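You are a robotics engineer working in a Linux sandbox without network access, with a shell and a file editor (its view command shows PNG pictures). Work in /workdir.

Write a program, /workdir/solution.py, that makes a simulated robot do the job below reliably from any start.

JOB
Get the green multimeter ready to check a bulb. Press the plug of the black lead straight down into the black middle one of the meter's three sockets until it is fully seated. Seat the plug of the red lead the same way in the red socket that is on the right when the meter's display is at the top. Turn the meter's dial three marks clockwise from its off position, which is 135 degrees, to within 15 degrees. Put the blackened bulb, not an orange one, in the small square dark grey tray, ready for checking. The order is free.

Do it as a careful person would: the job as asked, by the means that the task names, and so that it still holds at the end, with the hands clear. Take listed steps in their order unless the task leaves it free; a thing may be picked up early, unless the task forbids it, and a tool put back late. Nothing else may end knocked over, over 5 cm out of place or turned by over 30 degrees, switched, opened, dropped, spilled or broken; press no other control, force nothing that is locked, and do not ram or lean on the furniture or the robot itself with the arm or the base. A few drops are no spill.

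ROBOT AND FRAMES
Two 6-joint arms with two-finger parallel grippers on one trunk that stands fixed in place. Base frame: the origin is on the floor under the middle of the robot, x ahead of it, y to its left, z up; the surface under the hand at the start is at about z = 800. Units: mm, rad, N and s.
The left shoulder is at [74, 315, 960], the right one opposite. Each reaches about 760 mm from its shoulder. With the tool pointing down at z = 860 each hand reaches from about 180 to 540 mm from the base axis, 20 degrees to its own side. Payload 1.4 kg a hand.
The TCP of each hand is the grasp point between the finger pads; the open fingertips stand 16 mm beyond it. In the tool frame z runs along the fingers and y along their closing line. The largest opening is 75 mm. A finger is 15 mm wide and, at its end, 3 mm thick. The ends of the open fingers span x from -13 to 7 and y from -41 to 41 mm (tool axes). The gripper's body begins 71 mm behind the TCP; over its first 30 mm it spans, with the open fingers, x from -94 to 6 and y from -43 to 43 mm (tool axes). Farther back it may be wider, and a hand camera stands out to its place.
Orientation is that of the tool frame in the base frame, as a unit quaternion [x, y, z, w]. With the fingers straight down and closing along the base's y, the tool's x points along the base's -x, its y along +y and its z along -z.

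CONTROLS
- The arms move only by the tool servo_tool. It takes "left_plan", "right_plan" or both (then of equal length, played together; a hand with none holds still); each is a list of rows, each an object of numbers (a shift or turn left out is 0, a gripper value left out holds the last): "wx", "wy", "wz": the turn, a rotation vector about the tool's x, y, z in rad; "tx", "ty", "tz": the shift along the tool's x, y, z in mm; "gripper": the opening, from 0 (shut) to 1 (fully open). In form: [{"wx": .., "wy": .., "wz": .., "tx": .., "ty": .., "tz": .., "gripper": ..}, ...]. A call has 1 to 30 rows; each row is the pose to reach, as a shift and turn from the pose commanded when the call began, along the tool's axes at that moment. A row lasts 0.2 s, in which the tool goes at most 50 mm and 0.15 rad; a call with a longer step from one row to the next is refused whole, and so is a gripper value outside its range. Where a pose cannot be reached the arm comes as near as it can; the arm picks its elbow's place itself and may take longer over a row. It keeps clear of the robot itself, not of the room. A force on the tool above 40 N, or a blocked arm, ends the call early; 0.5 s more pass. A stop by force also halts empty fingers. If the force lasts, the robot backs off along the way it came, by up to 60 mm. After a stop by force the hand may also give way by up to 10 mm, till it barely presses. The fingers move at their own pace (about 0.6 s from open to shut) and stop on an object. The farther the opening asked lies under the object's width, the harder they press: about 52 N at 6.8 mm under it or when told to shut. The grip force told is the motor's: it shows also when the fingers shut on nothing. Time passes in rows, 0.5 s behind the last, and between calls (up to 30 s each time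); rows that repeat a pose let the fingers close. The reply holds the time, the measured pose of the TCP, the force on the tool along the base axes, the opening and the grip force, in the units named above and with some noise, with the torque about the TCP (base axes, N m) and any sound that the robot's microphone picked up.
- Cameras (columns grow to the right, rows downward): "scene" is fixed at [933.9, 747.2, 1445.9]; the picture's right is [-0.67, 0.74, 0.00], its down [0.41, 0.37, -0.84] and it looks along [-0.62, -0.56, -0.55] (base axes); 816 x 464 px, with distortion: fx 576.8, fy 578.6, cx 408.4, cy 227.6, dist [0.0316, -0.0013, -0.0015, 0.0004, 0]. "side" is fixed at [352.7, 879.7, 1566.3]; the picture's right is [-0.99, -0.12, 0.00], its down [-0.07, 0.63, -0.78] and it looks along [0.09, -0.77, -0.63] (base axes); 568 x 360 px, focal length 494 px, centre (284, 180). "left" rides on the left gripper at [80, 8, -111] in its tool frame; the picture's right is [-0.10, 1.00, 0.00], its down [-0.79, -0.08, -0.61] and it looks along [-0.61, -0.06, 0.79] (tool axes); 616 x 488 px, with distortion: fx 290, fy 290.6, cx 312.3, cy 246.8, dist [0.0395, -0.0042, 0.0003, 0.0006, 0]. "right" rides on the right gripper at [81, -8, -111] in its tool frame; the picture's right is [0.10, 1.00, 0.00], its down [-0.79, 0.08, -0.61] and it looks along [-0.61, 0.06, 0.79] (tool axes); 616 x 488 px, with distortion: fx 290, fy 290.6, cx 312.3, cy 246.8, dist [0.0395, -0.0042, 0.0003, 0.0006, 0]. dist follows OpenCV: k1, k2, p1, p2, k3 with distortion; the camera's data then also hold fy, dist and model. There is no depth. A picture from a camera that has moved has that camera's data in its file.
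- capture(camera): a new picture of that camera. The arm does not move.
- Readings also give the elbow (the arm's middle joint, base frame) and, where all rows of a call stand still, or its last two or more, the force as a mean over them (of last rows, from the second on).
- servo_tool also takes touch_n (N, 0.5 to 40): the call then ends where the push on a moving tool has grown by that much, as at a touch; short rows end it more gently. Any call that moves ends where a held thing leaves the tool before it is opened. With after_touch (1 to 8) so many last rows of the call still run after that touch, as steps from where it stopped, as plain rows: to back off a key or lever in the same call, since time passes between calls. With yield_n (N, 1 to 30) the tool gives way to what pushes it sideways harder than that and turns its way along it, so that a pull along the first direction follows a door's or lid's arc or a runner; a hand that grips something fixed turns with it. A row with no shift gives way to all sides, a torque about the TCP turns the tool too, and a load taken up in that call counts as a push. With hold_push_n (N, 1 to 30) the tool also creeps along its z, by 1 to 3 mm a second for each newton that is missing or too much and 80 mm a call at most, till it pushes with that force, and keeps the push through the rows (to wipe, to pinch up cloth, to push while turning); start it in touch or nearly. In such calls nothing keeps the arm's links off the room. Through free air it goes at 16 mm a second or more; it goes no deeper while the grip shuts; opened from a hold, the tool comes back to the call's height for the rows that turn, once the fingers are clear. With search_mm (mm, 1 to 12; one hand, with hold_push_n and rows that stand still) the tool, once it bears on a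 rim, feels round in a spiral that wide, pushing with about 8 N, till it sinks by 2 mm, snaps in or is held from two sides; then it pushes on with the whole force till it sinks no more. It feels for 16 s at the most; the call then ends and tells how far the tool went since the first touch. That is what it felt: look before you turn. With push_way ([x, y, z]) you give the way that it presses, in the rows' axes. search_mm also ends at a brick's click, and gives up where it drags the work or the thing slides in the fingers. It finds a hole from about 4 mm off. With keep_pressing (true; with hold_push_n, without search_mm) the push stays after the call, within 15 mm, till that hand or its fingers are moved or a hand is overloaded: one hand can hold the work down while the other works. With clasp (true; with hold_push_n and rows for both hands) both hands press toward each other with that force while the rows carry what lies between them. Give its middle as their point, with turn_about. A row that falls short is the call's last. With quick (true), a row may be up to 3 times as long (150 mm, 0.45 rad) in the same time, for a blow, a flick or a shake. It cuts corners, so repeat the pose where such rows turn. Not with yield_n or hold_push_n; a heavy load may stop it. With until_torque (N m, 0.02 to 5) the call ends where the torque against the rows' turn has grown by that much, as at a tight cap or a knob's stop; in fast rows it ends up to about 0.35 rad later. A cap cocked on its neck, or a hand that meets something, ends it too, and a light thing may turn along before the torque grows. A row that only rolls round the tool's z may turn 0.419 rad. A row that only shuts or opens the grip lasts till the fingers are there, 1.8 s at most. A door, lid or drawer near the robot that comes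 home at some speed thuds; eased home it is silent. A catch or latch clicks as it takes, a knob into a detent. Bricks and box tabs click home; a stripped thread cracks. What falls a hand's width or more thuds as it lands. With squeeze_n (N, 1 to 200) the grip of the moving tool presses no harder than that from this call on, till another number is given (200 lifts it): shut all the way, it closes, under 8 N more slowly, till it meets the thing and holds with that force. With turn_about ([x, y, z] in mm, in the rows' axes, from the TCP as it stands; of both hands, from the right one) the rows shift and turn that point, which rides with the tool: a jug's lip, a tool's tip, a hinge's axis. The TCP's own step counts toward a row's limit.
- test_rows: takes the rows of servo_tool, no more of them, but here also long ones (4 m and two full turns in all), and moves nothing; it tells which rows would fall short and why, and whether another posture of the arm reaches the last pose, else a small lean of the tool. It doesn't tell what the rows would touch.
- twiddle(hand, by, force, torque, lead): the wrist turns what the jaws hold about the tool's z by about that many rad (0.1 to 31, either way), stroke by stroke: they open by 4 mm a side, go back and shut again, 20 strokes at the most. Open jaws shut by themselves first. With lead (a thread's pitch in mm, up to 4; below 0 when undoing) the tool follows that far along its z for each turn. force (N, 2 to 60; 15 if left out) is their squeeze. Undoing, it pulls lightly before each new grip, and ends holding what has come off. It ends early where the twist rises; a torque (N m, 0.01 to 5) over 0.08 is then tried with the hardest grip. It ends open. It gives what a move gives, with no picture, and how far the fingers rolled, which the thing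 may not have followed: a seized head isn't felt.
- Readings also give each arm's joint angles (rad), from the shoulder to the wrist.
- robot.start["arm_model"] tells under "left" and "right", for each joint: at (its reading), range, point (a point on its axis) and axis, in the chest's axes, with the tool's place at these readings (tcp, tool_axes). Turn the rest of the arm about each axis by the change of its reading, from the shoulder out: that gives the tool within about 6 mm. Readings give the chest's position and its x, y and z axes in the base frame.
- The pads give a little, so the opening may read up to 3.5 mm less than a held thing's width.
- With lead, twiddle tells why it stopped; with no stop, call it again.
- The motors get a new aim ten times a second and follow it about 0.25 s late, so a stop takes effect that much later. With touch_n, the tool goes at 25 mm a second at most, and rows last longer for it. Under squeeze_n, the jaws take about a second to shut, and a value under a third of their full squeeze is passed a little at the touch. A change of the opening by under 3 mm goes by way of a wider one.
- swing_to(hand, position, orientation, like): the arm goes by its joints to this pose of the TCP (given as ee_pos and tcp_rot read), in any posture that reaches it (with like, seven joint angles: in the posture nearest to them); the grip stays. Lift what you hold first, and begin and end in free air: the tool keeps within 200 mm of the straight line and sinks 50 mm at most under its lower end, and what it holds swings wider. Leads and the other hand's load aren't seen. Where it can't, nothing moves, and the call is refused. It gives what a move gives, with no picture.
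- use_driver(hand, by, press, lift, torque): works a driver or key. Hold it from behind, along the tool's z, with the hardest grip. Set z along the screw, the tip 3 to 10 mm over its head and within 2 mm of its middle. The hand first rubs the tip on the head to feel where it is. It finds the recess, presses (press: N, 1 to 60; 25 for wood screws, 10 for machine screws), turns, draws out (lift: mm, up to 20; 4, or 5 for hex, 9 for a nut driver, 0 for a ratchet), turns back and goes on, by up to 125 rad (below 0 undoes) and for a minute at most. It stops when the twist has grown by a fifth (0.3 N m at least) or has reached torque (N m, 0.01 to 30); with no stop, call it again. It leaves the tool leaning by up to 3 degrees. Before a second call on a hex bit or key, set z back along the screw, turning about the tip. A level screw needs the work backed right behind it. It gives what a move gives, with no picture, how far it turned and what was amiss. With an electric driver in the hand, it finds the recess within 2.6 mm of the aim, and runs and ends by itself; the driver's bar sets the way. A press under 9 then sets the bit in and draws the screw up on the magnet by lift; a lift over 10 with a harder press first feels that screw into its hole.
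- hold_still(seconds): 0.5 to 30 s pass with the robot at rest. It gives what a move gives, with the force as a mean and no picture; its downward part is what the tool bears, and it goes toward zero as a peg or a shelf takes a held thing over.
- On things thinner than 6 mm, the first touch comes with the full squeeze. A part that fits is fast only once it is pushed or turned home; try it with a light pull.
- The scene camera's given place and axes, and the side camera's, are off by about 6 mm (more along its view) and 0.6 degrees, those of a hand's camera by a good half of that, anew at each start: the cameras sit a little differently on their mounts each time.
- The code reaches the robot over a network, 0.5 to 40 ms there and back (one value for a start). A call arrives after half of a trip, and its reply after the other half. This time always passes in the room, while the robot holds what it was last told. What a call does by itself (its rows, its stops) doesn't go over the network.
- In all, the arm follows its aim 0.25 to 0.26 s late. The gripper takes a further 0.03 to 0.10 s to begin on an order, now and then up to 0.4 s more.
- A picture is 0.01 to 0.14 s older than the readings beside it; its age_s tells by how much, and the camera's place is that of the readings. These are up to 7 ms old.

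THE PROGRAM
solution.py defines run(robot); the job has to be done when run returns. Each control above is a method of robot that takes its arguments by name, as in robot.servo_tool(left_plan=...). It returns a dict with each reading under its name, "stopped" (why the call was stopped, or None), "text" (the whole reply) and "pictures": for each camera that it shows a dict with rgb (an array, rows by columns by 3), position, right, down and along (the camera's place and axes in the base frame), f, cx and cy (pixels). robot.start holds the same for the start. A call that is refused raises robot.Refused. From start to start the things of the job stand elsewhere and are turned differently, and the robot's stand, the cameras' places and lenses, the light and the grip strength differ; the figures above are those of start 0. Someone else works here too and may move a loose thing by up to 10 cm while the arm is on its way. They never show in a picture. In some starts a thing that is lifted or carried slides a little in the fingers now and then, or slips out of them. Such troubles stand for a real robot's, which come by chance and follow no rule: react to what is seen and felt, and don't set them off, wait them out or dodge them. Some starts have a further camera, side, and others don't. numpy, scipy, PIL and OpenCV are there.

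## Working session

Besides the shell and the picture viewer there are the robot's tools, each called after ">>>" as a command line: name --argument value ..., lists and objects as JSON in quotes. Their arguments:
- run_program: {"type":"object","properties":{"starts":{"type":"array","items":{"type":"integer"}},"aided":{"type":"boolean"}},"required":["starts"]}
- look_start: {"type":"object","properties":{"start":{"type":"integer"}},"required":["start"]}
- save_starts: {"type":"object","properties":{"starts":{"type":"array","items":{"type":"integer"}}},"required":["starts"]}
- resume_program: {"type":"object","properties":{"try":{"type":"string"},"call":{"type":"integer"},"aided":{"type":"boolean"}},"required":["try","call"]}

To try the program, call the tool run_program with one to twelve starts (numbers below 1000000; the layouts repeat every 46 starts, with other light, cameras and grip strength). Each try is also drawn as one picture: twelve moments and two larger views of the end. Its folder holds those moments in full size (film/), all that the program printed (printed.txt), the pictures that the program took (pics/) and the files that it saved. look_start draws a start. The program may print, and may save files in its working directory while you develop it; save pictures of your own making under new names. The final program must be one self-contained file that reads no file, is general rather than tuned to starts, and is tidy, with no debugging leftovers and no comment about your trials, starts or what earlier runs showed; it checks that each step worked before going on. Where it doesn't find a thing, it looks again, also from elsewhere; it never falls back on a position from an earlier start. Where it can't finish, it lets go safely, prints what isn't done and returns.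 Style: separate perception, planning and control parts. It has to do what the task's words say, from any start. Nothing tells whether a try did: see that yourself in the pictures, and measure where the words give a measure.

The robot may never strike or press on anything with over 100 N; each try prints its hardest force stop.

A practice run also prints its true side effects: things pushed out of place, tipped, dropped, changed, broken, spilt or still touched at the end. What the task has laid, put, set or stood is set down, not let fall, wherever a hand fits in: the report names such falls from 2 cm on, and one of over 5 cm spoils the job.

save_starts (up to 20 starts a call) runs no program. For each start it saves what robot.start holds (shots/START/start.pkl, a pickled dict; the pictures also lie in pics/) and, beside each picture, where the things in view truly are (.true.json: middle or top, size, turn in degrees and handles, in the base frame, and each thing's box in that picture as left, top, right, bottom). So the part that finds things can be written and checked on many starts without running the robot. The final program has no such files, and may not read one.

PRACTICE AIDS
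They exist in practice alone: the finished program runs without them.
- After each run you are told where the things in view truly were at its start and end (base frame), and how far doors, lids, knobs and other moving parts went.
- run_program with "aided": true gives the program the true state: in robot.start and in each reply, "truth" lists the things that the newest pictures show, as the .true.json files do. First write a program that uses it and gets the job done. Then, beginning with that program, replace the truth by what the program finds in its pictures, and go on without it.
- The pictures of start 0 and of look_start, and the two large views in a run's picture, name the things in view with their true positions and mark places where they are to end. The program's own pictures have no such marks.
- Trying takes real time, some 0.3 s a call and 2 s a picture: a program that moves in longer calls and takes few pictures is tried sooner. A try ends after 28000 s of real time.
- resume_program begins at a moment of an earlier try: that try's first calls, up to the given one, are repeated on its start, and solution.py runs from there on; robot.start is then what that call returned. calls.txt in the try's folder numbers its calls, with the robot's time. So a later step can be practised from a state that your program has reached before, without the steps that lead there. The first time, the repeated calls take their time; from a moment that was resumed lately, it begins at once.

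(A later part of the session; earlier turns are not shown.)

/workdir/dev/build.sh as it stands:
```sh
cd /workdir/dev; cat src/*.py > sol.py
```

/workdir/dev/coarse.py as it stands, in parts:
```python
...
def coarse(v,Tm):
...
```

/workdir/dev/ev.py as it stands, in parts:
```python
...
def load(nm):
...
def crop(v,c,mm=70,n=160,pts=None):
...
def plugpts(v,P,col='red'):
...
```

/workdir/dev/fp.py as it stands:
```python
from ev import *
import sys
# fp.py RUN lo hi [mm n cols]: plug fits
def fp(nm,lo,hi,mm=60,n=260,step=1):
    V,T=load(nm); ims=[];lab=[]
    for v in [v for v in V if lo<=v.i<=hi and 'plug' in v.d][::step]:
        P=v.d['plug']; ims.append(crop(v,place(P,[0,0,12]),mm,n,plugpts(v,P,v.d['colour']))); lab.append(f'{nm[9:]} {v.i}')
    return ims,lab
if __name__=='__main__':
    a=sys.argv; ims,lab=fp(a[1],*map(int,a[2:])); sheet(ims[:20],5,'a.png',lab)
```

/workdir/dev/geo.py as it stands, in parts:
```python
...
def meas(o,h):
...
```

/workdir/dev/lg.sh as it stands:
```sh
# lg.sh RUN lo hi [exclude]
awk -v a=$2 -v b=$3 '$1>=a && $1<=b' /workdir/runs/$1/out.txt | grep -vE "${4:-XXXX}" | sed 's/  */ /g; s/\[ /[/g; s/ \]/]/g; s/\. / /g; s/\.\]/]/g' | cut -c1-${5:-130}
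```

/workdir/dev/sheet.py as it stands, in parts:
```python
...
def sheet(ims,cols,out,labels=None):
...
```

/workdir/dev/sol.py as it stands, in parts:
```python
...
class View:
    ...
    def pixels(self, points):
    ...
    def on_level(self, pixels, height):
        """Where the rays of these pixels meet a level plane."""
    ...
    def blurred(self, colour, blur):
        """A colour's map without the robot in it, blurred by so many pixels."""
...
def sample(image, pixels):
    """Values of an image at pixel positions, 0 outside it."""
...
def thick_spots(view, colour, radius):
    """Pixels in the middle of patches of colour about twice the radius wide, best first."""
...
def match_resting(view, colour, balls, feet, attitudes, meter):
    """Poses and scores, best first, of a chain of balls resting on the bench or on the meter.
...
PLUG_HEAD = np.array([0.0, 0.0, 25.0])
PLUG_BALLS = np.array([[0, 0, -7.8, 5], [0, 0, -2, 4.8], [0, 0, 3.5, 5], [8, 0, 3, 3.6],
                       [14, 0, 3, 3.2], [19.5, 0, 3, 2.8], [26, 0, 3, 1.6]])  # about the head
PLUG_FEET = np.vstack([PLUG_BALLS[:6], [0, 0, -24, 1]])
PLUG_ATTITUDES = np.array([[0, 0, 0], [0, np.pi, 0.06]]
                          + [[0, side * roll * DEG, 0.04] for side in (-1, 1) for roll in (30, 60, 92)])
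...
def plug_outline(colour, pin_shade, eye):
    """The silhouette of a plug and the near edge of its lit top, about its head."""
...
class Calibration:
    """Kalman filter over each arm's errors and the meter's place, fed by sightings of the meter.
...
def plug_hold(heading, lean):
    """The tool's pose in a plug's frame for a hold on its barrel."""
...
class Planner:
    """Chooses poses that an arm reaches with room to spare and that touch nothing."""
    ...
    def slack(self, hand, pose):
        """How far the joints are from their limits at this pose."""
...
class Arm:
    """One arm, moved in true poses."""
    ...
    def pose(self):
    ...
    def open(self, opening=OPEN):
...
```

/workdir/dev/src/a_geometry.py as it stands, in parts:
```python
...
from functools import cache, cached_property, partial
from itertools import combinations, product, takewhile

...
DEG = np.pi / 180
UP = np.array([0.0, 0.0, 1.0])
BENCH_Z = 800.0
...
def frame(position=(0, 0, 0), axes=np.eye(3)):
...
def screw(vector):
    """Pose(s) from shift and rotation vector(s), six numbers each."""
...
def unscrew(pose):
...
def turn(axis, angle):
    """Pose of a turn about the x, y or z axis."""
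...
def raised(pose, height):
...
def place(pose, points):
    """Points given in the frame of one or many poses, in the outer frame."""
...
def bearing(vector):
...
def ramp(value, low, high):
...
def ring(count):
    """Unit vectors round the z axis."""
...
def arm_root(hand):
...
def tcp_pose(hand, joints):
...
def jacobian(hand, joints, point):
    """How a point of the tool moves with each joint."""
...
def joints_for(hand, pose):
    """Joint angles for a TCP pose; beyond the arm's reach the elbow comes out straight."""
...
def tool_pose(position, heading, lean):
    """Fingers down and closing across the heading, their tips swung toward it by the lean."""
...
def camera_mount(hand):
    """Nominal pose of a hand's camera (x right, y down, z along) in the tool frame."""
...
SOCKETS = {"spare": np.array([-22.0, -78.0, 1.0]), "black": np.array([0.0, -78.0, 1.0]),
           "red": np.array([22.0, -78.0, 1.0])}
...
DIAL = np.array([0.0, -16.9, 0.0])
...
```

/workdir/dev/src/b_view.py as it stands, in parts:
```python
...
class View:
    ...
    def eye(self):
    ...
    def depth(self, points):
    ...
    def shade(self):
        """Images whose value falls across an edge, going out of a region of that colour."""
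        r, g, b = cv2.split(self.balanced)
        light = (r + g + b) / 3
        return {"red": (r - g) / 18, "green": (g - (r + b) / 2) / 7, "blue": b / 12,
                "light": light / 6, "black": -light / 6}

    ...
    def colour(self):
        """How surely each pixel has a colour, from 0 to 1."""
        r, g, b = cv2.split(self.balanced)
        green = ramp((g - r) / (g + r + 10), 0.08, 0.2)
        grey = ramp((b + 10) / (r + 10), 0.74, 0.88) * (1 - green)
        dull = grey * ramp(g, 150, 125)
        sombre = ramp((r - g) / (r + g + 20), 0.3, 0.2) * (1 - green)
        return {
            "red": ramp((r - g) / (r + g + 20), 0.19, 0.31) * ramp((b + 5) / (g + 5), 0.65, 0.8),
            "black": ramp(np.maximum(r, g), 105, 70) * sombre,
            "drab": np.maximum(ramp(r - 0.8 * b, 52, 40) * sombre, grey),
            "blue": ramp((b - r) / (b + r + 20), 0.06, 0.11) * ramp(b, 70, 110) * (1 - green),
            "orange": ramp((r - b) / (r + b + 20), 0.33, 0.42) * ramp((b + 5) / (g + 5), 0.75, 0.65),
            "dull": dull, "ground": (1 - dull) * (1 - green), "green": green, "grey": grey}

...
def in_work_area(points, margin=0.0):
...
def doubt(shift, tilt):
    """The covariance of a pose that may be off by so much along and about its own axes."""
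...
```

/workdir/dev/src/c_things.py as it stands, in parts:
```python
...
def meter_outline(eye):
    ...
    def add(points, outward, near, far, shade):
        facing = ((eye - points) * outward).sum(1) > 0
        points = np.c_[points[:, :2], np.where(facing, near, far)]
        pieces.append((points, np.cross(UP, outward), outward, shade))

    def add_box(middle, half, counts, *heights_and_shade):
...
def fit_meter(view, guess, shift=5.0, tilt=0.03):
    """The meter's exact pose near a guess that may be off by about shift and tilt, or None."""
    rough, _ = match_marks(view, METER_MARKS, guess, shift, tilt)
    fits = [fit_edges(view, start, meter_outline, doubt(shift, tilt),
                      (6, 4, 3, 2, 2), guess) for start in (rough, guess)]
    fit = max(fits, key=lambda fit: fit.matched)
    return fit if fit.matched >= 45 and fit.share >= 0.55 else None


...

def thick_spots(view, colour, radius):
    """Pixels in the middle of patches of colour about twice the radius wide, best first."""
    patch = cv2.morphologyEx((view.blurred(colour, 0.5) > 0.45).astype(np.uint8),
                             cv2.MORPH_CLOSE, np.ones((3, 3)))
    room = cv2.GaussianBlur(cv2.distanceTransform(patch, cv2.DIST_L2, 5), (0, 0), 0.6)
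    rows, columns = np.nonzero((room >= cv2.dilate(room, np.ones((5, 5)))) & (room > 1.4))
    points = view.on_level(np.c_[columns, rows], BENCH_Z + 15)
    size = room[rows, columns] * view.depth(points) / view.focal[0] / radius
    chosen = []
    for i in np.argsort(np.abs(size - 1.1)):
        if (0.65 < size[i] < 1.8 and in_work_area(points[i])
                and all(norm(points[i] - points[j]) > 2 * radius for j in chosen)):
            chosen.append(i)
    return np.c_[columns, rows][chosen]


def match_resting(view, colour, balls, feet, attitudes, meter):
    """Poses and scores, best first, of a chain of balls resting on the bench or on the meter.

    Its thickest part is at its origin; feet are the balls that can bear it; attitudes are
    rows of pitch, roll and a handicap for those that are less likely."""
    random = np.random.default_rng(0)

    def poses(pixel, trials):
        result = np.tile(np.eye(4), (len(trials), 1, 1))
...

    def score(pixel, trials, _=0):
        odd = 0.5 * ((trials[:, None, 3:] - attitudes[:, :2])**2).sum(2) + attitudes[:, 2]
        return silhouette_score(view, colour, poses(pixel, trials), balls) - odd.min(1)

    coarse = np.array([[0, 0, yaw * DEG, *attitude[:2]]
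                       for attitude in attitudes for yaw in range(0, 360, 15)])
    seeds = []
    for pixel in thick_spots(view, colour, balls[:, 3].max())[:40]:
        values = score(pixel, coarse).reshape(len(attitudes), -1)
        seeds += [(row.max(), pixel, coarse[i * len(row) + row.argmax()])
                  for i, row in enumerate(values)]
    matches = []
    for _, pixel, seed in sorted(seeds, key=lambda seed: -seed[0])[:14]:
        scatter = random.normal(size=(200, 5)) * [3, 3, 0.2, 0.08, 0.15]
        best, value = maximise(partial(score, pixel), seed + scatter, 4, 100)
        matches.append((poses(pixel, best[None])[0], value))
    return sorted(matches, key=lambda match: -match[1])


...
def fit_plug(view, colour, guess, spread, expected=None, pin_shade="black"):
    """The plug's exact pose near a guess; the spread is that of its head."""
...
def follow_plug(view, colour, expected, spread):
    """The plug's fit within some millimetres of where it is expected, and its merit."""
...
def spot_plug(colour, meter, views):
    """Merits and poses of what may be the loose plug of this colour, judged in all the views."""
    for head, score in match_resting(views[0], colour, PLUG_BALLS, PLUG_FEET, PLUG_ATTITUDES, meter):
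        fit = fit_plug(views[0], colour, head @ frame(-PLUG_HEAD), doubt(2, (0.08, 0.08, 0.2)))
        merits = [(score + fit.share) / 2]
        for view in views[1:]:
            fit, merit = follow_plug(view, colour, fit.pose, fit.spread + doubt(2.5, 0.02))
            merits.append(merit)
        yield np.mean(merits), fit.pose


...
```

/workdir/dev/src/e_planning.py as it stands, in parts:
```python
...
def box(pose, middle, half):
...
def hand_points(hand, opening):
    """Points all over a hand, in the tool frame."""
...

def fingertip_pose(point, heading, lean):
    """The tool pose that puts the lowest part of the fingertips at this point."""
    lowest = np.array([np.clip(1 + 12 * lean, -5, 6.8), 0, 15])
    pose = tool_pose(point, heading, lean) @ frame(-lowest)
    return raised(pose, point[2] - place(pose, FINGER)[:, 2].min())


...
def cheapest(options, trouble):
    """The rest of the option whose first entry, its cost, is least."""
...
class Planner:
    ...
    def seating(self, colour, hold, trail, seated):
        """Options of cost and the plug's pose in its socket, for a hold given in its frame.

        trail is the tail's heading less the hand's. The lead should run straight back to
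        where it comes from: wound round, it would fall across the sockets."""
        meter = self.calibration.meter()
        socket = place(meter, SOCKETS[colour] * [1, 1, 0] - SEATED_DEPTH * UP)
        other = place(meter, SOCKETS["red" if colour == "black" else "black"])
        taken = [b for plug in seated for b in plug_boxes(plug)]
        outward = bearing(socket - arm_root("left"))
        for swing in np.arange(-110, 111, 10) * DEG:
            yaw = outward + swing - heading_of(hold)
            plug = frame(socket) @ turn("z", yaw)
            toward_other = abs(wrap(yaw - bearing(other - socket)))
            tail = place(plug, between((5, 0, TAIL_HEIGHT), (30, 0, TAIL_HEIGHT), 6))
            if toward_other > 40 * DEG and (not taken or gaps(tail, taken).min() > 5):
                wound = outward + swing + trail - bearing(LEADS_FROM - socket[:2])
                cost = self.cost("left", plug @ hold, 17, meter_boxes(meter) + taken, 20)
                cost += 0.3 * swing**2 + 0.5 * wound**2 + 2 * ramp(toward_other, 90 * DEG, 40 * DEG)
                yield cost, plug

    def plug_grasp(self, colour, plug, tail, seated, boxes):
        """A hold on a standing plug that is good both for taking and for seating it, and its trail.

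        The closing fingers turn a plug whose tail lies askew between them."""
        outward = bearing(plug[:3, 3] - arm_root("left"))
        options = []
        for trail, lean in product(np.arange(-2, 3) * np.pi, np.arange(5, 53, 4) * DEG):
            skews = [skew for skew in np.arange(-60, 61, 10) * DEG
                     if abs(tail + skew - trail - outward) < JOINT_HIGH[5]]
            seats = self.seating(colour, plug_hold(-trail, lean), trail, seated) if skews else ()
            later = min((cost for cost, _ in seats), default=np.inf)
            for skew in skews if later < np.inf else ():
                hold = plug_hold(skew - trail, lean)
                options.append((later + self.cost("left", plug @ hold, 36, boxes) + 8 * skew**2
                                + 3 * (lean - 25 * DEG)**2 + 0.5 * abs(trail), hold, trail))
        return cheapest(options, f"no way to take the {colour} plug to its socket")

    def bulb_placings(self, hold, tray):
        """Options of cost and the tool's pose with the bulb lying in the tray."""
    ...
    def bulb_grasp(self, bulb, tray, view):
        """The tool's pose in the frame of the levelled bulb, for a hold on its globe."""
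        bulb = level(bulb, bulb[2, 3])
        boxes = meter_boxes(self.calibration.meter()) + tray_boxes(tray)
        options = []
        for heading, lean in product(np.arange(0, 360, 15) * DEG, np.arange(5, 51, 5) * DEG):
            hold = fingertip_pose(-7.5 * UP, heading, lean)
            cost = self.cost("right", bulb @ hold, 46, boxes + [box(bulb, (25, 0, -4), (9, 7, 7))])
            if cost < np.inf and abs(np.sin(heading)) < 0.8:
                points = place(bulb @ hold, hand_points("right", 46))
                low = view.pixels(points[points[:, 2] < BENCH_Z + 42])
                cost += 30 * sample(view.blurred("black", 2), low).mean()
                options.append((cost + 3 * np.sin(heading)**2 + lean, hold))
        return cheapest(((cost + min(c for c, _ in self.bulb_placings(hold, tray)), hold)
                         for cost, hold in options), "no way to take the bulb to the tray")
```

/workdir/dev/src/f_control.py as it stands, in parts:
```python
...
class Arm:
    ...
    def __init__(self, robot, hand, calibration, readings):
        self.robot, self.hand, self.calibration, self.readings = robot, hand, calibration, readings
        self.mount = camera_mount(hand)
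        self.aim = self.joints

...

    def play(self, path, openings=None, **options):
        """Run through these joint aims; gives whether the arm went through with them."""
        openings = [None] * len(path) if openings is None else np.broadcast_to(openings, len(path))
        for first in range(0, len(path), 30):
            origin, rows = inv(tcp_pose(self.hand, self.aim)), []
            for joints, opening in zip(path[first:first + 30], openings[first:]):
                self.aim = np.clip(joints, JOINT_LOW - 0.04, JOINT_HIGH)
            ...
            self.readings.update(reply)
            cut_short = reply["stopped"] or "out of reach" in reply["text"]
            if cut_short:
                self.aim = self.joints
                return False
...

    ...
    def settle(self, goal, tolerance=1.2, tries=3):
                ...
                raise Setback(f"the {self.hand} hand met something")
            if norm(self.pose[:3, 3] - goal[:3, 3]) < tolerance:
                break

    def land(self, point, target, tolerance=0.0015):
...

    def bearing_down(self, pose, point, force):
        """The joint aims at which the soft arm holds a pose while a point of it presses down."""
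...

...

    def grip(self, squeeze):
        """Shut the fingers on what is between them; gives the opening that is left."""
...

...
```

```bash
cd /workdir/dev; cat > t.py <<'E'
from fp import *
ims=[];lab=[]
def full(nm,i,k=.42):
    L=log(nm); p=list(L[i][2]['pictures'].values())[0]; ims.append(cv2.resize(p['rgb'][...,::-1],None,fx=k,fy=k,interpolation=cv2.INTER_AREA)); lab.append(f'{nm[9:]} {i}')
for i in(26,28,157,159,190): full('012_start0',i)
a,b=fp('012_start9',100,150); ims+=a[::2][:5]; lab+=b[::2][:5]
a,b=fp('012_start11',49,76); ims+=a[:5]; lab+=b[:5]
a,b=fp('011_start16',30,36); ims+=a; lab+=b
for i in(193,195): full('012_start0',i)
sheet(ims,5,'a.png',lab)
E
python t.py; sh lg.sh 012_start7 104 157 "meter fit|settled|probe|indicator" 100
```

```text
104 follow red 0.71 37 0.53 [-0.3 0 -0 0.2 0.2 3.1]
104 STEP ('black',)
105 spot_plug black 1 0.94 [588 327 802 1 -2 119] 0.93 [588 328 801 -1 -2 118]
109 spot_plug black 2 0.55 [590 318 805 40 62 117] 0.53 [689 211 797 -30 -3 -10]
110 spot_plug black 1 0.84 [592 332 801 -2 -7 117] 0.84 [593 332 801 -3 -7 117]
112 spot_plug black 1 0.71 [682 227 802 -1 -7 -9] 0.68 [639 232 800 3 5 -10]
116 spot_plug black 2 0.38 [697 234 813 -32 -1 1] 0.21 [620 -110 801 -55 -44 65]
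118 spot_plug black 1 0.84 [606 331 800 -3 -3 120] 0.71 [693 352 803 31 -28 -62]
122 spot_plug black 2 0.84 [605 328 801 -2 1 120] 0.83 [605 328 801 -1 1 120]
124 spot_plug black 1 0.7 [340 -74 801 -0 1 -93] 0.7 [648 239 801 38 -5 3]
128 spot_plug black 2 0.5 [664 -292 788 -52 -36 63] 0.45 [303 -252 799 -49 -21 30]
132 spot_plug black 2 0.68 [694 -296 804 -58 -77 75] 0.63 [681 -285 801 -46 -63 89]
134 spot_plug black 1 0.72 [711 352 804 63 -39 -52] 0.72 [587 -159 834 -131 104 -12]
138 spot_plug black 2 0.58 [691 -157 803 -38 -67 99] 0.57 [605 -161 799 -46 -36 98]
142 spot_plug black 2 0.7 [691 -299 806 -63 -72 70] 0.67 [683 -286 802 -44 -68 90]
144 spot_plug black 1 0.67 [646 243 799 9 -16 -175] 0.66 [662 214 802 -9 -117 -115]
144 SETBACK the black plug has fallen over
148 STEP ('black',)
152 spot_plug black 2 0.69 [694 -304 805 -63 -68 71] 0.66 [688 -289 803 57 -55 -38]
153 spot_plug black 1 0.95 [588 327 801 0 -2 118] 0.94 [588 327 802 1 -3 118]
157 spot_plug black 2 0.88 [606 329 799 -2 -3 120] 0.45 [637 390 800 14 -6 -47]
157 plug grasp lean 33 skew 0 trail 180 tail 120
```

View /workdir/dev/a.png

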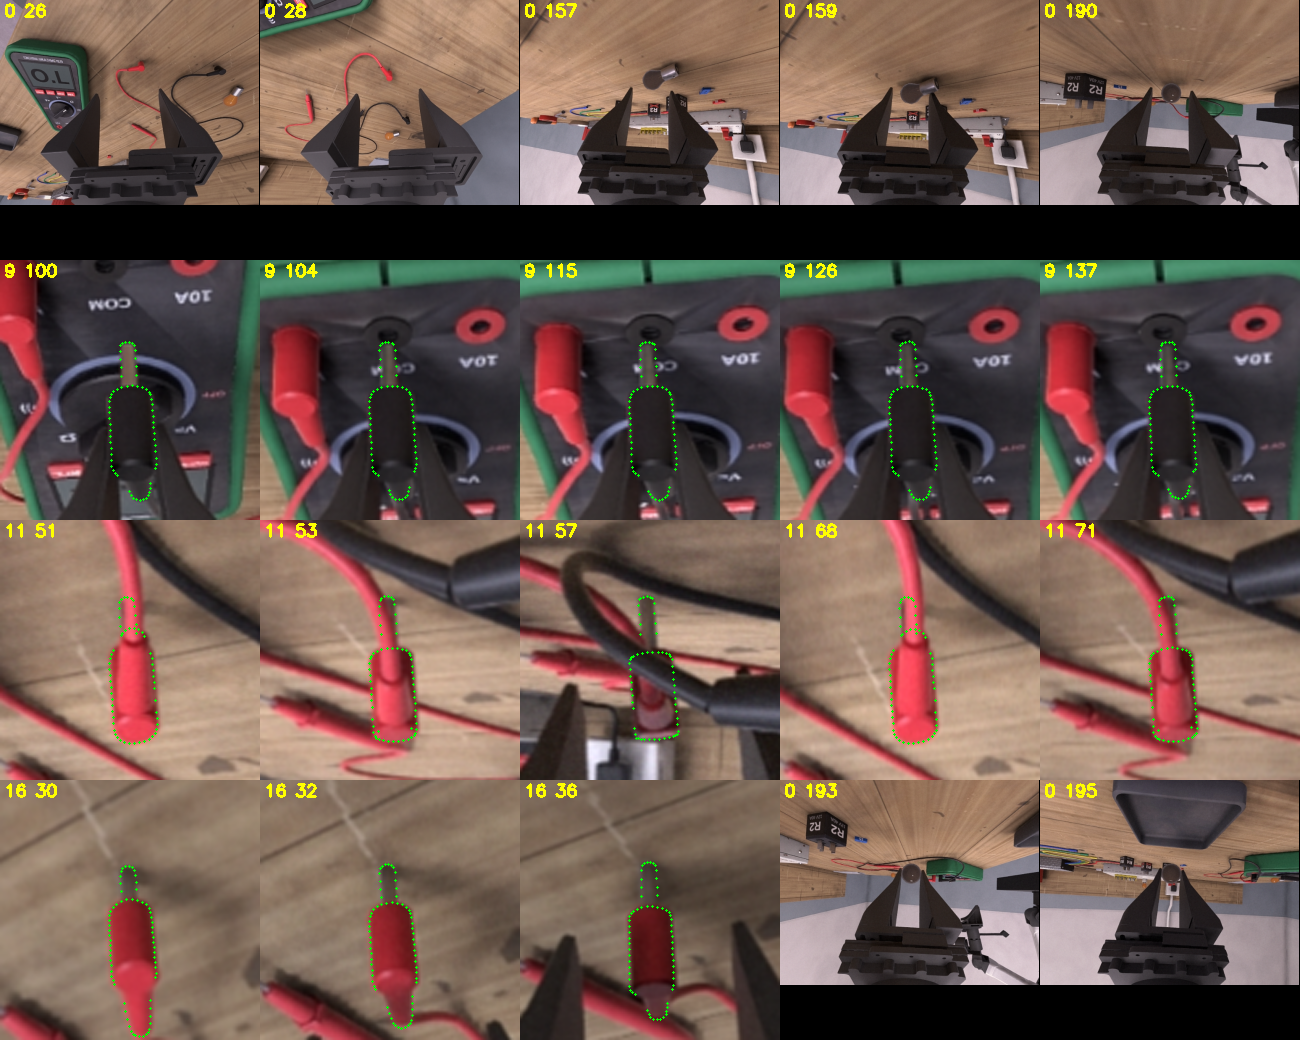

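```bash
cd /workdir/dev; sh lg.sh 012_start12 134 154 "meter fit|settled|probe|indicator" 100; cat > t.py <<'E'
from fp import *
ims=[];lab=[]
for nm,c,ii,xy in(('012_start0','red',(26,28),(530,278)),('012_start7','black',(107,109),(605,329)),('012_start12','black',(137,139),(468,225))):
    V,T=load(nm)
    for v in V:
        if v.i in ii:
            P=np.array([*xy,825.]); S=thick_spots(v,c,5); d=norm(v.on_level(S,825)-P,axis=1)
            R=match_resting(v,c,PLUG_BALLS,PLUG_FEET,PLUG_ATTITUDES,v.d['meter']); R=[(round(s,2),unscrew(p)/[1,1,1,DEG,DEG,DEG]) for p,s in R if norm(p[:3,3]-P)<35]
            print(nm,v.i,len(S),np.nonzero(d<25)[0],R[:1])
            ims.append(crop(v,P,90,220,v.on_level(S,825))); v.rgb=np.dstack([v.blurred(c,.5)*255]*3).astype(np.uint8); ims.append(crop(v,P,90,220))
sheet(ims,6,'a.png')
E
python t.py
```

```text
134 follow red 0.77 42 0.69 [-0.1 -0.3 0.2 -0 0.1 -5.3]
134 STEP ('black',)
135 spot_plug black 1 0.84 [617 259 800 49 3 -4] 0.82 [622 259 799 48 -5 -8]
139 spot_plug black 2 0.51 [606 293 794 58 19 35] 0.32 [618 282 802 -4 3 41]
140 spot_plug black 1 0.72 [719 -429 801 -49 32 -85] 0.68 [368 -259 801 -15 -8 47]
140 SETBACK no place to look from
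144 STEP ('black',)
145 spot_plug black 1 0.76 [622 259 801 53 4 -4] 0.74 [573 273 795 -29 -78 143]
149 spot_plug black 2 0.5 [607 292 796 58 17 42] 0.33 [608 286 800 2 8 33]
153 spot_plug black 2 0.43 [611 271 792 -1 2 -178] 0.39 [694 354 790 -7 -9 -24]
154 spot_plug black 1 0.7 [723 -427 802 -45 19 -88] 0.7 [736 -417 799 -11 4 -86]
154 SETBACK no place to look from
012_start0 26 9 [4] []
012_start0 28 6 [3] [(np.float64(0.93), array([ 531.11,  280.7 ,  824.92,   -2.59,    5.05, -123.12]))]
012_start7 107 19 [10] [(np.float64(0.7), array([607.05, 331.23, 812.75,  37.2 ,  64.12, 114.13]))]
012_start7 109 6 [5] [(np.float64(0.86), array([604.02, 327.66, 824.98,   2.86,   0.37, 124.69]))]
012_start12 137 25 [] []
012_start12 139 9 [] []
```

View /workdir/dev/a.png

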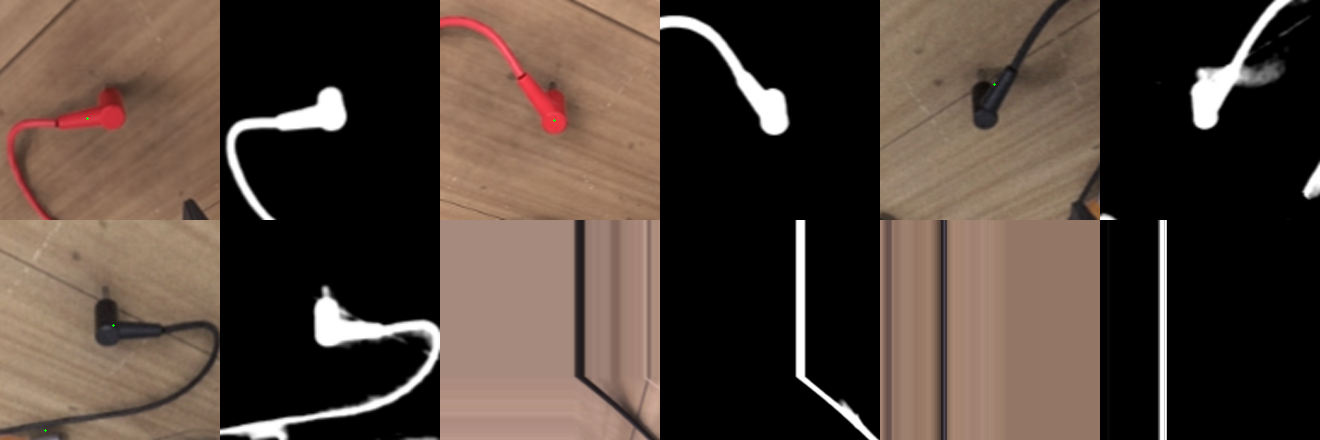

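```bash
cd /workdir/dev; cat > t.py <<'E'
from fp import *
import os
I=[];O=[];MI=[];MO=[];mer=[]
for d in sorted(glob.glob('../runs/01[12]_start*')):
    V,T=load(os.path.basename(d))
    for v in V:
        if v.d.get('colour')!='black': continue
        P=v.d['plug']
        if norm(P[:3,3]-v.eye)<165: continue
        H=P@frame(PLUG_HEAD); C=place(H,PLUG_BALLS[:6,:3]); sp=ring(12)[:,:2]@v.pose[:3,:2].T
        i=sample(v.balanced,v.pixels(C[:,None]+.55*PLUG_BALLS[:6,3,None,None]*sp)).reshape(-1,3)
        o=plug_outline('black','black',place(inv(H),v.eye)); o=sample(v.balanced,v.pixels(place(H,(o.points+2.5*o.outward)[o.shade=='black'])))
        (I if P[2,3]<812 else MI).append(i); (O if P[2,3]<812 else MO).append(o)
im=np.full((600,1200,3),255,np.uint8)
for k,(A,B) in enumerate(((I,O),(MI,MO))):
    print(len(A))
    for X,c in((B,(0,140,255)),(A,(0,0,0))):
        for r,g,b in np.vstack(X): cv2.circle(im,(int(r*3)+600*k,599-int(b*3)),1,c,-1)
    for t in range(0,200,20): cv2.line(im,(t*3+600*k,0),(t*3+600*k,600),(200,200,200)); cv2.line(im,(0,599-t*3),(1200,599-t*3),(200,200,200))
cv2.imwrite('a.png',im[150:])
E
python t.py
```

```text
24
18
```

View /workdir/dev/a.png

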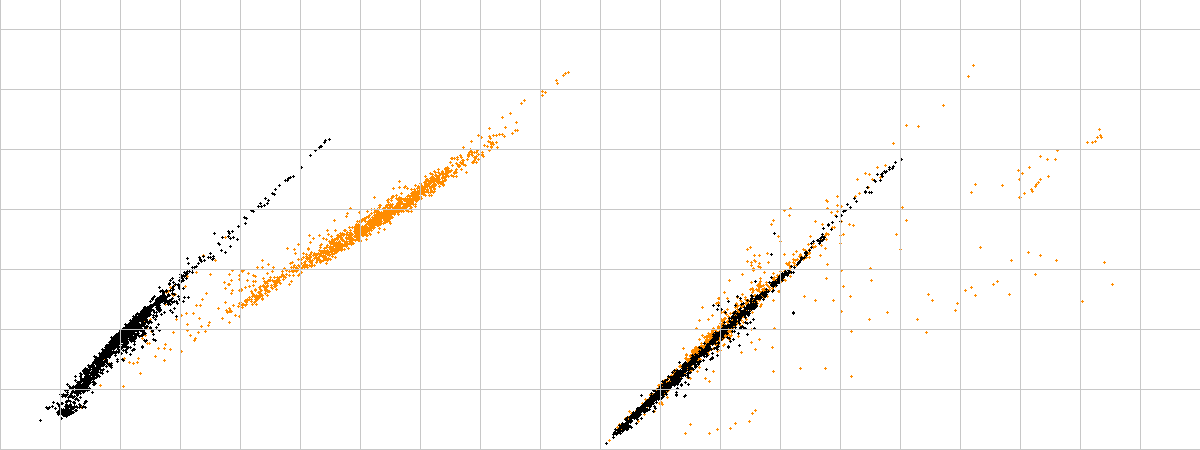

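```bash
cd /workdir/dev; python - <<'E'
s=open('src/b_view.py').read()
s=s.replace('"red": (r - g) / 18','"red": (r - 1.25 * g) / 16').replace('"black": ramp(np.maximum(r, g), 105, 70) * sombre','"black": ramp(r - 0.7 * b, 54, 32) * ramp(g, 125, 90) * sombre')
open('src/b_view.py','w').write(s)
s=open('src/c_things.py').read()
i=s.index('def thick_spots'); j=s.index('def match_resting')
s=s[:i]+'''def thick_spots(view, colour, radius):
    """Pixels along the middle of patches of colour that are about twice the radius wide."""
    patch = cv2.morphologyEx((view.blurred(colour, 0.5) > 0.45).astype(np.uint8),
                             cv2.MORPH_CLOSE, np.ones((3, 3)))
    room = cv2.GaussianBlur(cv2.distanceTransform(patch, cv2.DIST_L2, 5), (0, 0), 0.6)
    rows, columns = np.nonzero((room > cv2.dilate(room, np.ones((5, 5))) - 0.4) & (room > 1.4))
    points = view.on_level(np.c_[columns, rows], BENCH_Z + 15)
    size = room[rows, columns] * view.depth(points) / view.focal[0] / radius
    left = np.nonzero((0.7 < size) & (size < 1.9) & in_work_area(points))[0]
    while len(left):
        best = left[size[left].argmax()]
        left = left[norm(points[left] - points[best], axis=1) > 1.2 * radius]
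        yield np.array([columns[best], rows[best]])


'''+s[j:]
s=s.replace('''    for pixel in thick_spots(view, colour, balls[:, 3].max())[:40]:
        values = score(pixel, coarse).reshape(len(attitudes), -1)
        seeds += [(row.max(), pixel, coarse[i * len(row) + row.argmax()])
                  for i, row in enumerate(values)]
    matches = []
    for _, pixel, seed in sorted(seeds, key=lambda seed: -seed[0])[:14]:
''','''    for pixel in thick_spots(view, colour, balls[:, 3].max()):
        values = score(pixel, coarse).reshape(len(attitudes), -1)
        seeds += [(values[i].max(), pixel, coarse[i * values.shape[1] + values[i].argmax()])
                  for i in np.argsort(-values.max(1))[:3]]
    matches = []
    for _, pixel, seed in sorted(seeds, key=lambda seed: -seed[0])[:24]:
''')
s=s.replace('''    for head, score in match_resting(views[0], colour, PLUG_BALLS, PLUG_FEET, PLUG_ATTITUDES, meter):
        fit = fit_plug(views[0], colour, head @ frame(-PLUG_HEAD), doubt(2, (0.08, 0.08, 0.2)))
        merits = [(score + fit.share) / 2]
        for view in views[1:]:
            fit, merit = follow_plug(view, colour, fit.pose, fit.spread + doubt(2.5, 0.02))
            merits.append(merit)
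        yield np.mean(merits), fit.pose
''','''    for first, *others in permutations(views):
        for head, score in match_resting(first, colour, PLUG_BALLS, PLUG_FEET, PLUG_ATTITUDES,
                                         meter)[:12]:
            fit = fit_plug(first, colour, head @ frame(-PLUG_HEAD), doubt(2, (0.15, 0.08, 0.2)))
            merits = [(score + fit.share) / 2]
            for view in others:
                fit, merit = follow_plug(view, colour, fit.pose, fit.spread + doubt(2.5, 0.02))
                merits.append(merit)
            yield np.mean(merits), fit.pose
''')
s=s.replace('''        pieces.append((points, np.cross(UP, outward), outward, shade))
''','''        over = points + (eye - points) * np.linspace(0, 10 / eye[2], 6)[:, None, None]
        shown = norm((over - DIAL)[..., :2], axis=2).min(0) > 20  # not behind the dial
        outward = np.broadcast_to(outward, points.shape)[shown]
        pieces.append((points[shown], np.cross(UP, outward), outward, shade))
''').replace("fit.share >= 0.55","fit.share >= 0.5")
open('src/c_things.py','w').write(s)
s=open('src/a_geometry.py').read()
s=s.replace("combinations, product","combinations, permutations, product")
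open('src/a_geometry.py','w').write(s)
E
sh build.sh; cat > t.py <<'E'
from fp import *
import os
for nm,c,ii in(('012_start0','red',(26,28)),('012_start7','black',(107,109)),('012_start12','black',(135,)),('012_start12','black',(140,)),('012_start7','black',(105,))):
    V,T=load(nm); W=[v for v in V if v.i in ii]; t=time.time(); R=sorted(spot_plug(c,W[0].d['meter'],W),key=lambda r:-r[0]); print(nm,round(time.time()-t,1),[(round(m,2),p[:3,3].round()) for m,p in R[:1]])
ims=[];lab=[]
for d in sorted(glob.glob('../runs/01[12]_start*')):
    V,T=load(os.path.basename(d))
    for v in V:
        if 'spread' in v.d and abs(v.d['spread'][2,2]-9)<1e-6 and v.d['spread'][0,0]<.1:
            c=v.d['colour']; E=v.d['expected']; out=[]
            for cc,EE in([(c,E)] if c=='black' else [('black',frame(v.d['meter'][:3,0]*-22)@E)]):
                f,m=follow_plug(v,cc,EE,v.d['spread']); dz=(f.pose-EE)[2,3]
                ims.append((c,crop(v,place(f.pose,[0,0,22]),60,160,plugpts(v,f.pose,cc)[::2]),f'{f.matched} {f.share:.2f} {dz:.1f}'))
ims=[i for i in ims if i[0]=='black'][:16]+[i for i in ims if i[0]=='red'][:16]
sheet([i[1] for i in ims],8,'a.png',[i[2] for i in ims])
E
python t.py
```

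```text
012_start0 1.3 [(np.float64(0.95), array([533., 280., 800.]))]
012_start7 1.3 [(np.float64(0.94), array([606., 327., 798.]))]
012_start12 0.4 [(np.float64(0.95), array([471., 220., 801.]))]
012_start12 0.3 [(np.float64(0.73), array([ 545., -390.,  833.]))]
012_start7 0.4 [(np.float64(0.95), array([588., 327., 801.]))]
```

View /workdir/dev/a.png

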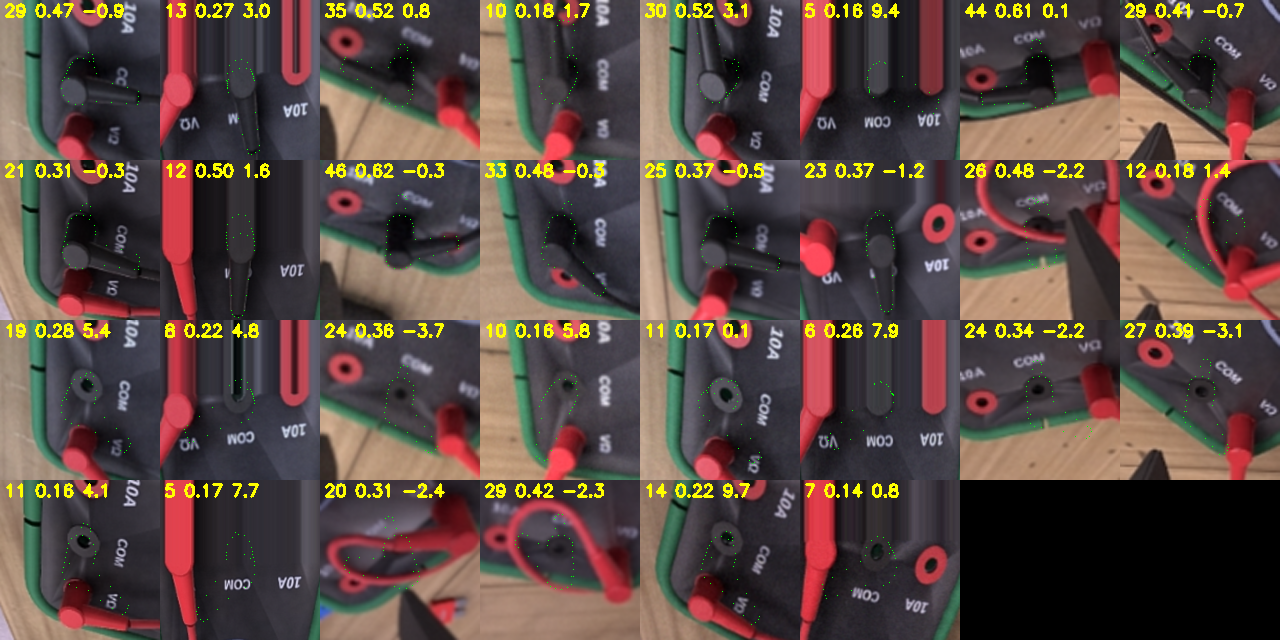

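```bash
cd /workdir/dev; cat > t.py <<'E'
from fp import *
import os
for d in sorted(glob.glob('../runs/01[12]_start*')):
    L=log(os.path.basename(d)); C=meas(L[0][2],'left'); out=[]
    for i,(n,k,o) in enumerate(L):
        if n=='servo_tool' and 'left_plan' in k:
            r=k['left_plan'][-1]; C=C@screw([r[x] for x in Arm.ROW_KEYS]); M=meas(o,'left'); e=unscrew(inv(M)@C)
            if norm(e[:3])>85 or o['stopped']: print(d[-7:],i,round(norm(e[:3])),round(norm(e[3:]),2),joints_for('left',C)-joints_for('left',M),o['left_contact_force'],o['stopped'])
            if o['stopped']: C=M
E
python t.py
```

```text
_start0 65 111 0.27 [ 0.    0.17  0.08  0.02 -0.02  0.01] [-2.3, 1.3, 24.5] None
start16 71 95 0.31 [ 0.    0.09  0.07  0.15 -0.01 -0.  ] [0.4, -1.0, 17.8] None
_start2 51 97 0.32 [ 0.    0.1   0.07  0.14 -0.01  0.  ] [0.0, -0.4, 19.0] None
_start3 92 90 0.3 [-0.    0.08  0.08  0.13 -0.    0.  ] [1.0, -1.4, 18.6] None
_start0 78 94 0.27 [ 0.    0.12  0.07  0.07  0.03 -0.  ] [-0.8, 0.6, 19.5] None
_start0 128 92 0.26 [-0.    0.13  0.05  0.06  0.11 -0.01] [1.4, -1.7, 19.7] None
_start1 83 91 0.28 [ 0.    0.11  0.07  0.1  -0.02  0.01] [1.9, -3.9, 19.1] None
_start1 125 106 0.31 [ 0.01  0.15  0.1   0.06 -0.05  0.02] [-3.6, 0.6, 23.7] None
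start12 125 122 0.38 [0.   0.13 0.06 0.17 0.07 0.01] [1.6, -1.7, 18.6] None
start13 73 126 0.38 [-0.    0.13  0.08  0.16 -0.02 -0.  ] [0.6, 0.2, 20.0] None
_start6 74 144 0.44 [0.01 0.14 0.08 0.21 0.09 0.01] [1.0, -1.1, 1.4] stopped in row 10 (left hand): the arm was blocked; the commanded pose is now the measured one
_start7 95 104 0.3 [ 0.    0.12  0.07  0.09  0.08 -0.  ] [2.1, -2.2, 19.4] None
_start8 56 137 0.43 [0.   0.13 0.08 0.22 0.02 0.  ] [0.6, -0.5, 0.3] stopped in row 10 (left hand): the arm was blocked; the commanded pose is now the measured one
_start9 75 95 0.29 [0.   0.11 0.07 0.11 0.04 0.  ] [1.3, -2.1, 18.4] None
```

```bash
cd /workdir/dev; cat > t.py <<'E'
from ev import *
M=pickle.load(open('meters.pkl','rb')); P=Planner(Calibration()); out=[]
def strength(T):
    q=joints_for('left',T); d=-jacobian('left',q,np.array([12,0,33.]))[2]/Arm.STIFFNESS; e=unscrew(inv(T)@tcp_pose('left',q+d)); return min(122/norm(e[:3]),.38/norm(e[3:]))
for s,m in (M.items() if isinstance(M,dict) else enumerate(M)):
    m=m[0] if not isinstance(m,np.ndarray) else m
    S=max((place(m,SOCKETS[c]) for c in('red','black')),key=lambda S:norm((S-arm_root('left'))[:2])); S[2]=824; o=bearing(S-arm_root('left')); r=[]
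    for sw in(0,.7):
        for l in range(5,60,2):
            T=frame(S)@plug_hold(o+sw,l*DEG)
            if min(P.slack('left',T),P.slack('left',raised(T,20)))>.06: r+=[l,round(strength(T))]; break
    out.append((round(norm((S-arm_root('left'))[:2])),s,r))
print(sorted(out)[::-1][:14],sorted(out)[:3])
E
python t.py
```

```text
[(694, 10, [53, 10]), (679, 20, [49, 11]), (636, 32, [39, 13, 49, 13]), (633, 14, [39, 13, 47, 14]), (598, 6, [31, 16, 39, 16]), (596, 28, [31, 16, 37, 17]), (583, 17, [29, 17, 33, 18]), (581, 12, [29, 17, 33, 18]), (572, 13, [27, 19, 31, 19]), (550, 22, [21, 22, 25, 22]), (549, 26, [21, 22, 25, 22]), (539, 34, [19, 24, 21, 24]), (536, 11, [19, 24, 21, 24]), (532, 7, [17, 26, 19, 25])] [(333, 35, [5, 66, 5, 62]), (394, 3, [5, 50, 5, 48]), (413, 21, [5, 47, 5, 45])]
```

```bash
cd /workdir/dev; python - <<'E'
s=open('src/f_control.py').read()
s=s.replace("""        self.mount = camera_mount(hand)
""","")
s=s.replace('''    def play(self, path, openings=None, **options):
        """Run through these joint aims; gives whether the arm went through with them."""
        openings = [None] * len(path) if openings is None else np.broadcast_to(openings, len(path))
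''','''    def heard(self, sound):
        return any(line.startswith("heard") and sound in line
                   for line in self.readings["text"].splitlines())

    def play(self, path, opening=None, **options):
        """Run through these joint aims; gives whether the arm went through with them."""
''').replace("for joints, opening in zip(path[first:first + 30], openings[first:]):","for joints in path[first:first + 30]:")
s=s.replace('''            cut_short = reply["stopped"] or "out of reach" in reply["text"]
            if cut_short:
''','''            if reply["stopped"] or "out of reach" in reply["text"]:
''')
s=s.replace('''            if norm(self.pose[:3, 3] - goal[:3, 3]) < tolerance:
                break
''','''            miss = norm(self.pose[:3, 3] - goal[:3, 3])
            if miss < tolerance:
                break
            if miss > 2.5:  # more than friction explains: the arm's command is not what was thought
                self.aim += 0.8 * (self.joints - self.aim)
''')
i=s.index('    def bearing_down'); j=s.index('    def grip')
s=s[:i]+'''    def bearing_on(self, pose, point, force):
        """The joint aims at which the soft arm holds a pose while a point of it exerts a force."""
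        joints = self.calibration.joints(self.hand, pose)
        return joints + force @ jacobian(self.hand, joints, point) / self.STIFFNESS

    def press(self, pose, point, force, wobble=0.0):
        """Press down with a point of the tool, also leaning all round with the wobble's force."""
        aim = self.bearing_on(pose, point, -force * UP)
        path = list(np.linspace(self.aim, aim, 4 + int(np.abs(aim - self.aim).sum() / 0.05))[1:])
        if wobble:
            sideways = np.tile(ring(6), (2, 1)) * np.linspace(wobble, wobble / 2, 12)[:, None]
            path += list(self.bearing_on(pose, point, sideways - force * UP)) + [aim]
        return self.play(path)

'''+s[j:]
open('src/f_control.py','w').write(s)

s=open('src/e_planning.py').read()
s=s.replace("                yield cost, plug\n","                yield cost, inv(meter) @ plug, wound\n").replace("later = min((cost for cost, _ in seats), default=np.inf)","later = min((seat[0] for seat in seats), default=np.inf)")
s=s.replace('''"""Options of cost and the plug's pose in its socket, for a hold given in its frame.
''','''"""For a hold on a plug, options of cost, its seat on the meter and its lead's winding.
''')
s=s.replace('''def fingertip_pose(point, heading, lean):''','''def fingertip_pose(point, heading, lean, cant=0.0):''').replace("pose = tool_pose(point, heading, lean) @ frame(-lowest)",'pose = tool_pose(point, heading, lean) @ turn("x", cant) @ frame(-lowest)')
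i=s.index('        for heading, lean in product(np.arange(0, 360, 15)')
s=s[:i]+'''        for end, skew, lean, cant in product((0, np.pi), np.arange(-45, 46, 15) * DEG,
                                             np.arange(0, 41, 8) * DEG, np.arange(-20, 21, 10) * DEG):
            hold = fingertip_pose(-7.5 * UP, end + skew, lean, cant)
            cost = self.cost("right", bulb @ hold, 42, boxes + [box(bulb, (25, 0, -4), (9, 7, 7))])
            if cost < np.inf:
                points = place(bulb @ hold, hand_points("right", 42))
                low = view.pixels(points[points[:, 2] < BENCH_Z + 42])
                cost += 30 * sample(view.blurred("black", 2), low).mean()
                options.append((cost + 3 * skew**2 + 2 * lean + 8 * cant**2, hold))
        options.sort(key=lambda option: option[0])
        return cheapest(((cost + min(c for c, _ in self.bulb_placings(hold, tray)), hold)
                         for cost, hold in options[:40]), "no way to take the bulb to the tray")
'''
open('src/e_planning.py','w').write(s)
E
sh build.sh; cat > t.py <<'E'
from ev import *
P=Planner(Calibration())
for xy in((590,-110),(540,-110),(590,-210),(490,-160),(640,-110)):
    b=frame((*xy,812.5))@turn('z',np.pi/2); o=[]
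    for h in(0,-15,-30,-45,-135,-150,-165):
        for c in(0,10,20):
            for l in range(0,55,4):
                T=b@fingertip_pose(-7.5*UP,h*DEG,l*DEG,c*DEG*(1 if h>-90 else -1))
                if min(P.slack('right',T),P.slack('right',raised(T,12)))>.05: o.append(f'{h}/{c}:{l}'); break
    print(xy,*o)
E
python t.py
```

```text
(590, -110) 0/0:48 0/10:12 0/20:0 -15/0:32 -15/10:16 -15/20:0 -30/0:24 -30/10:16 -30/20:8 -45/0:24 -45/10:20 -45/20:16 -135/0:36 -135/10:16 -135/20:0 -150/10:12 -150/20:0 -165/10:0 -165/20:0
(540, -110) 0/0:12 0/10:0 0/20:0 -15/0:12 -15/10:0 -15/20:0 -30/0:12 -30/10:4 -30/20:0 -45/0:12 -45/10:8 -45/20:4 -135/0:12 -135/10:0 -135/20:0 -150/0:8 -150/10:0 -150/20:0 -165/0:0 -165/10:0 -165/20:0
(590, -210) 0/10:0 0/20:0 -15/0:24 -15/10:0 -15/20:0 -30/0:20 -30/10:8 -30/20:0 -45/0:16 -45/10:12 -45/20:4 -135/0:20 -135/10:4 -135/20:0 -150/0:24 -150/10:0 -150/20:0 -165/10:0 -165/20:0
(490, -160) 0/0:0 0/10:0 0/20:0 -15/0:0 -15/10:0 -15/20:0 -30/0:0 -30/10:0 -30/20:0 -45/0:0 -45/10:0 -45/20:0 -135/0:0 -135/10:0 -135/20:0 -150/0:0 -150/10:0 -150/20:0 -165/0:0 -165/10:0 -165/20:0
(640, -110) 0/10:48 0/20:16 -15/0:52 -15/10:36 -15/20:20 -30/0:40 -30/10:32 -30/20:24 -45/0:36 -45/10:32 -45/20:28 -135/10:36 -135/20:20 -150/20:16 -165/20:0
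```

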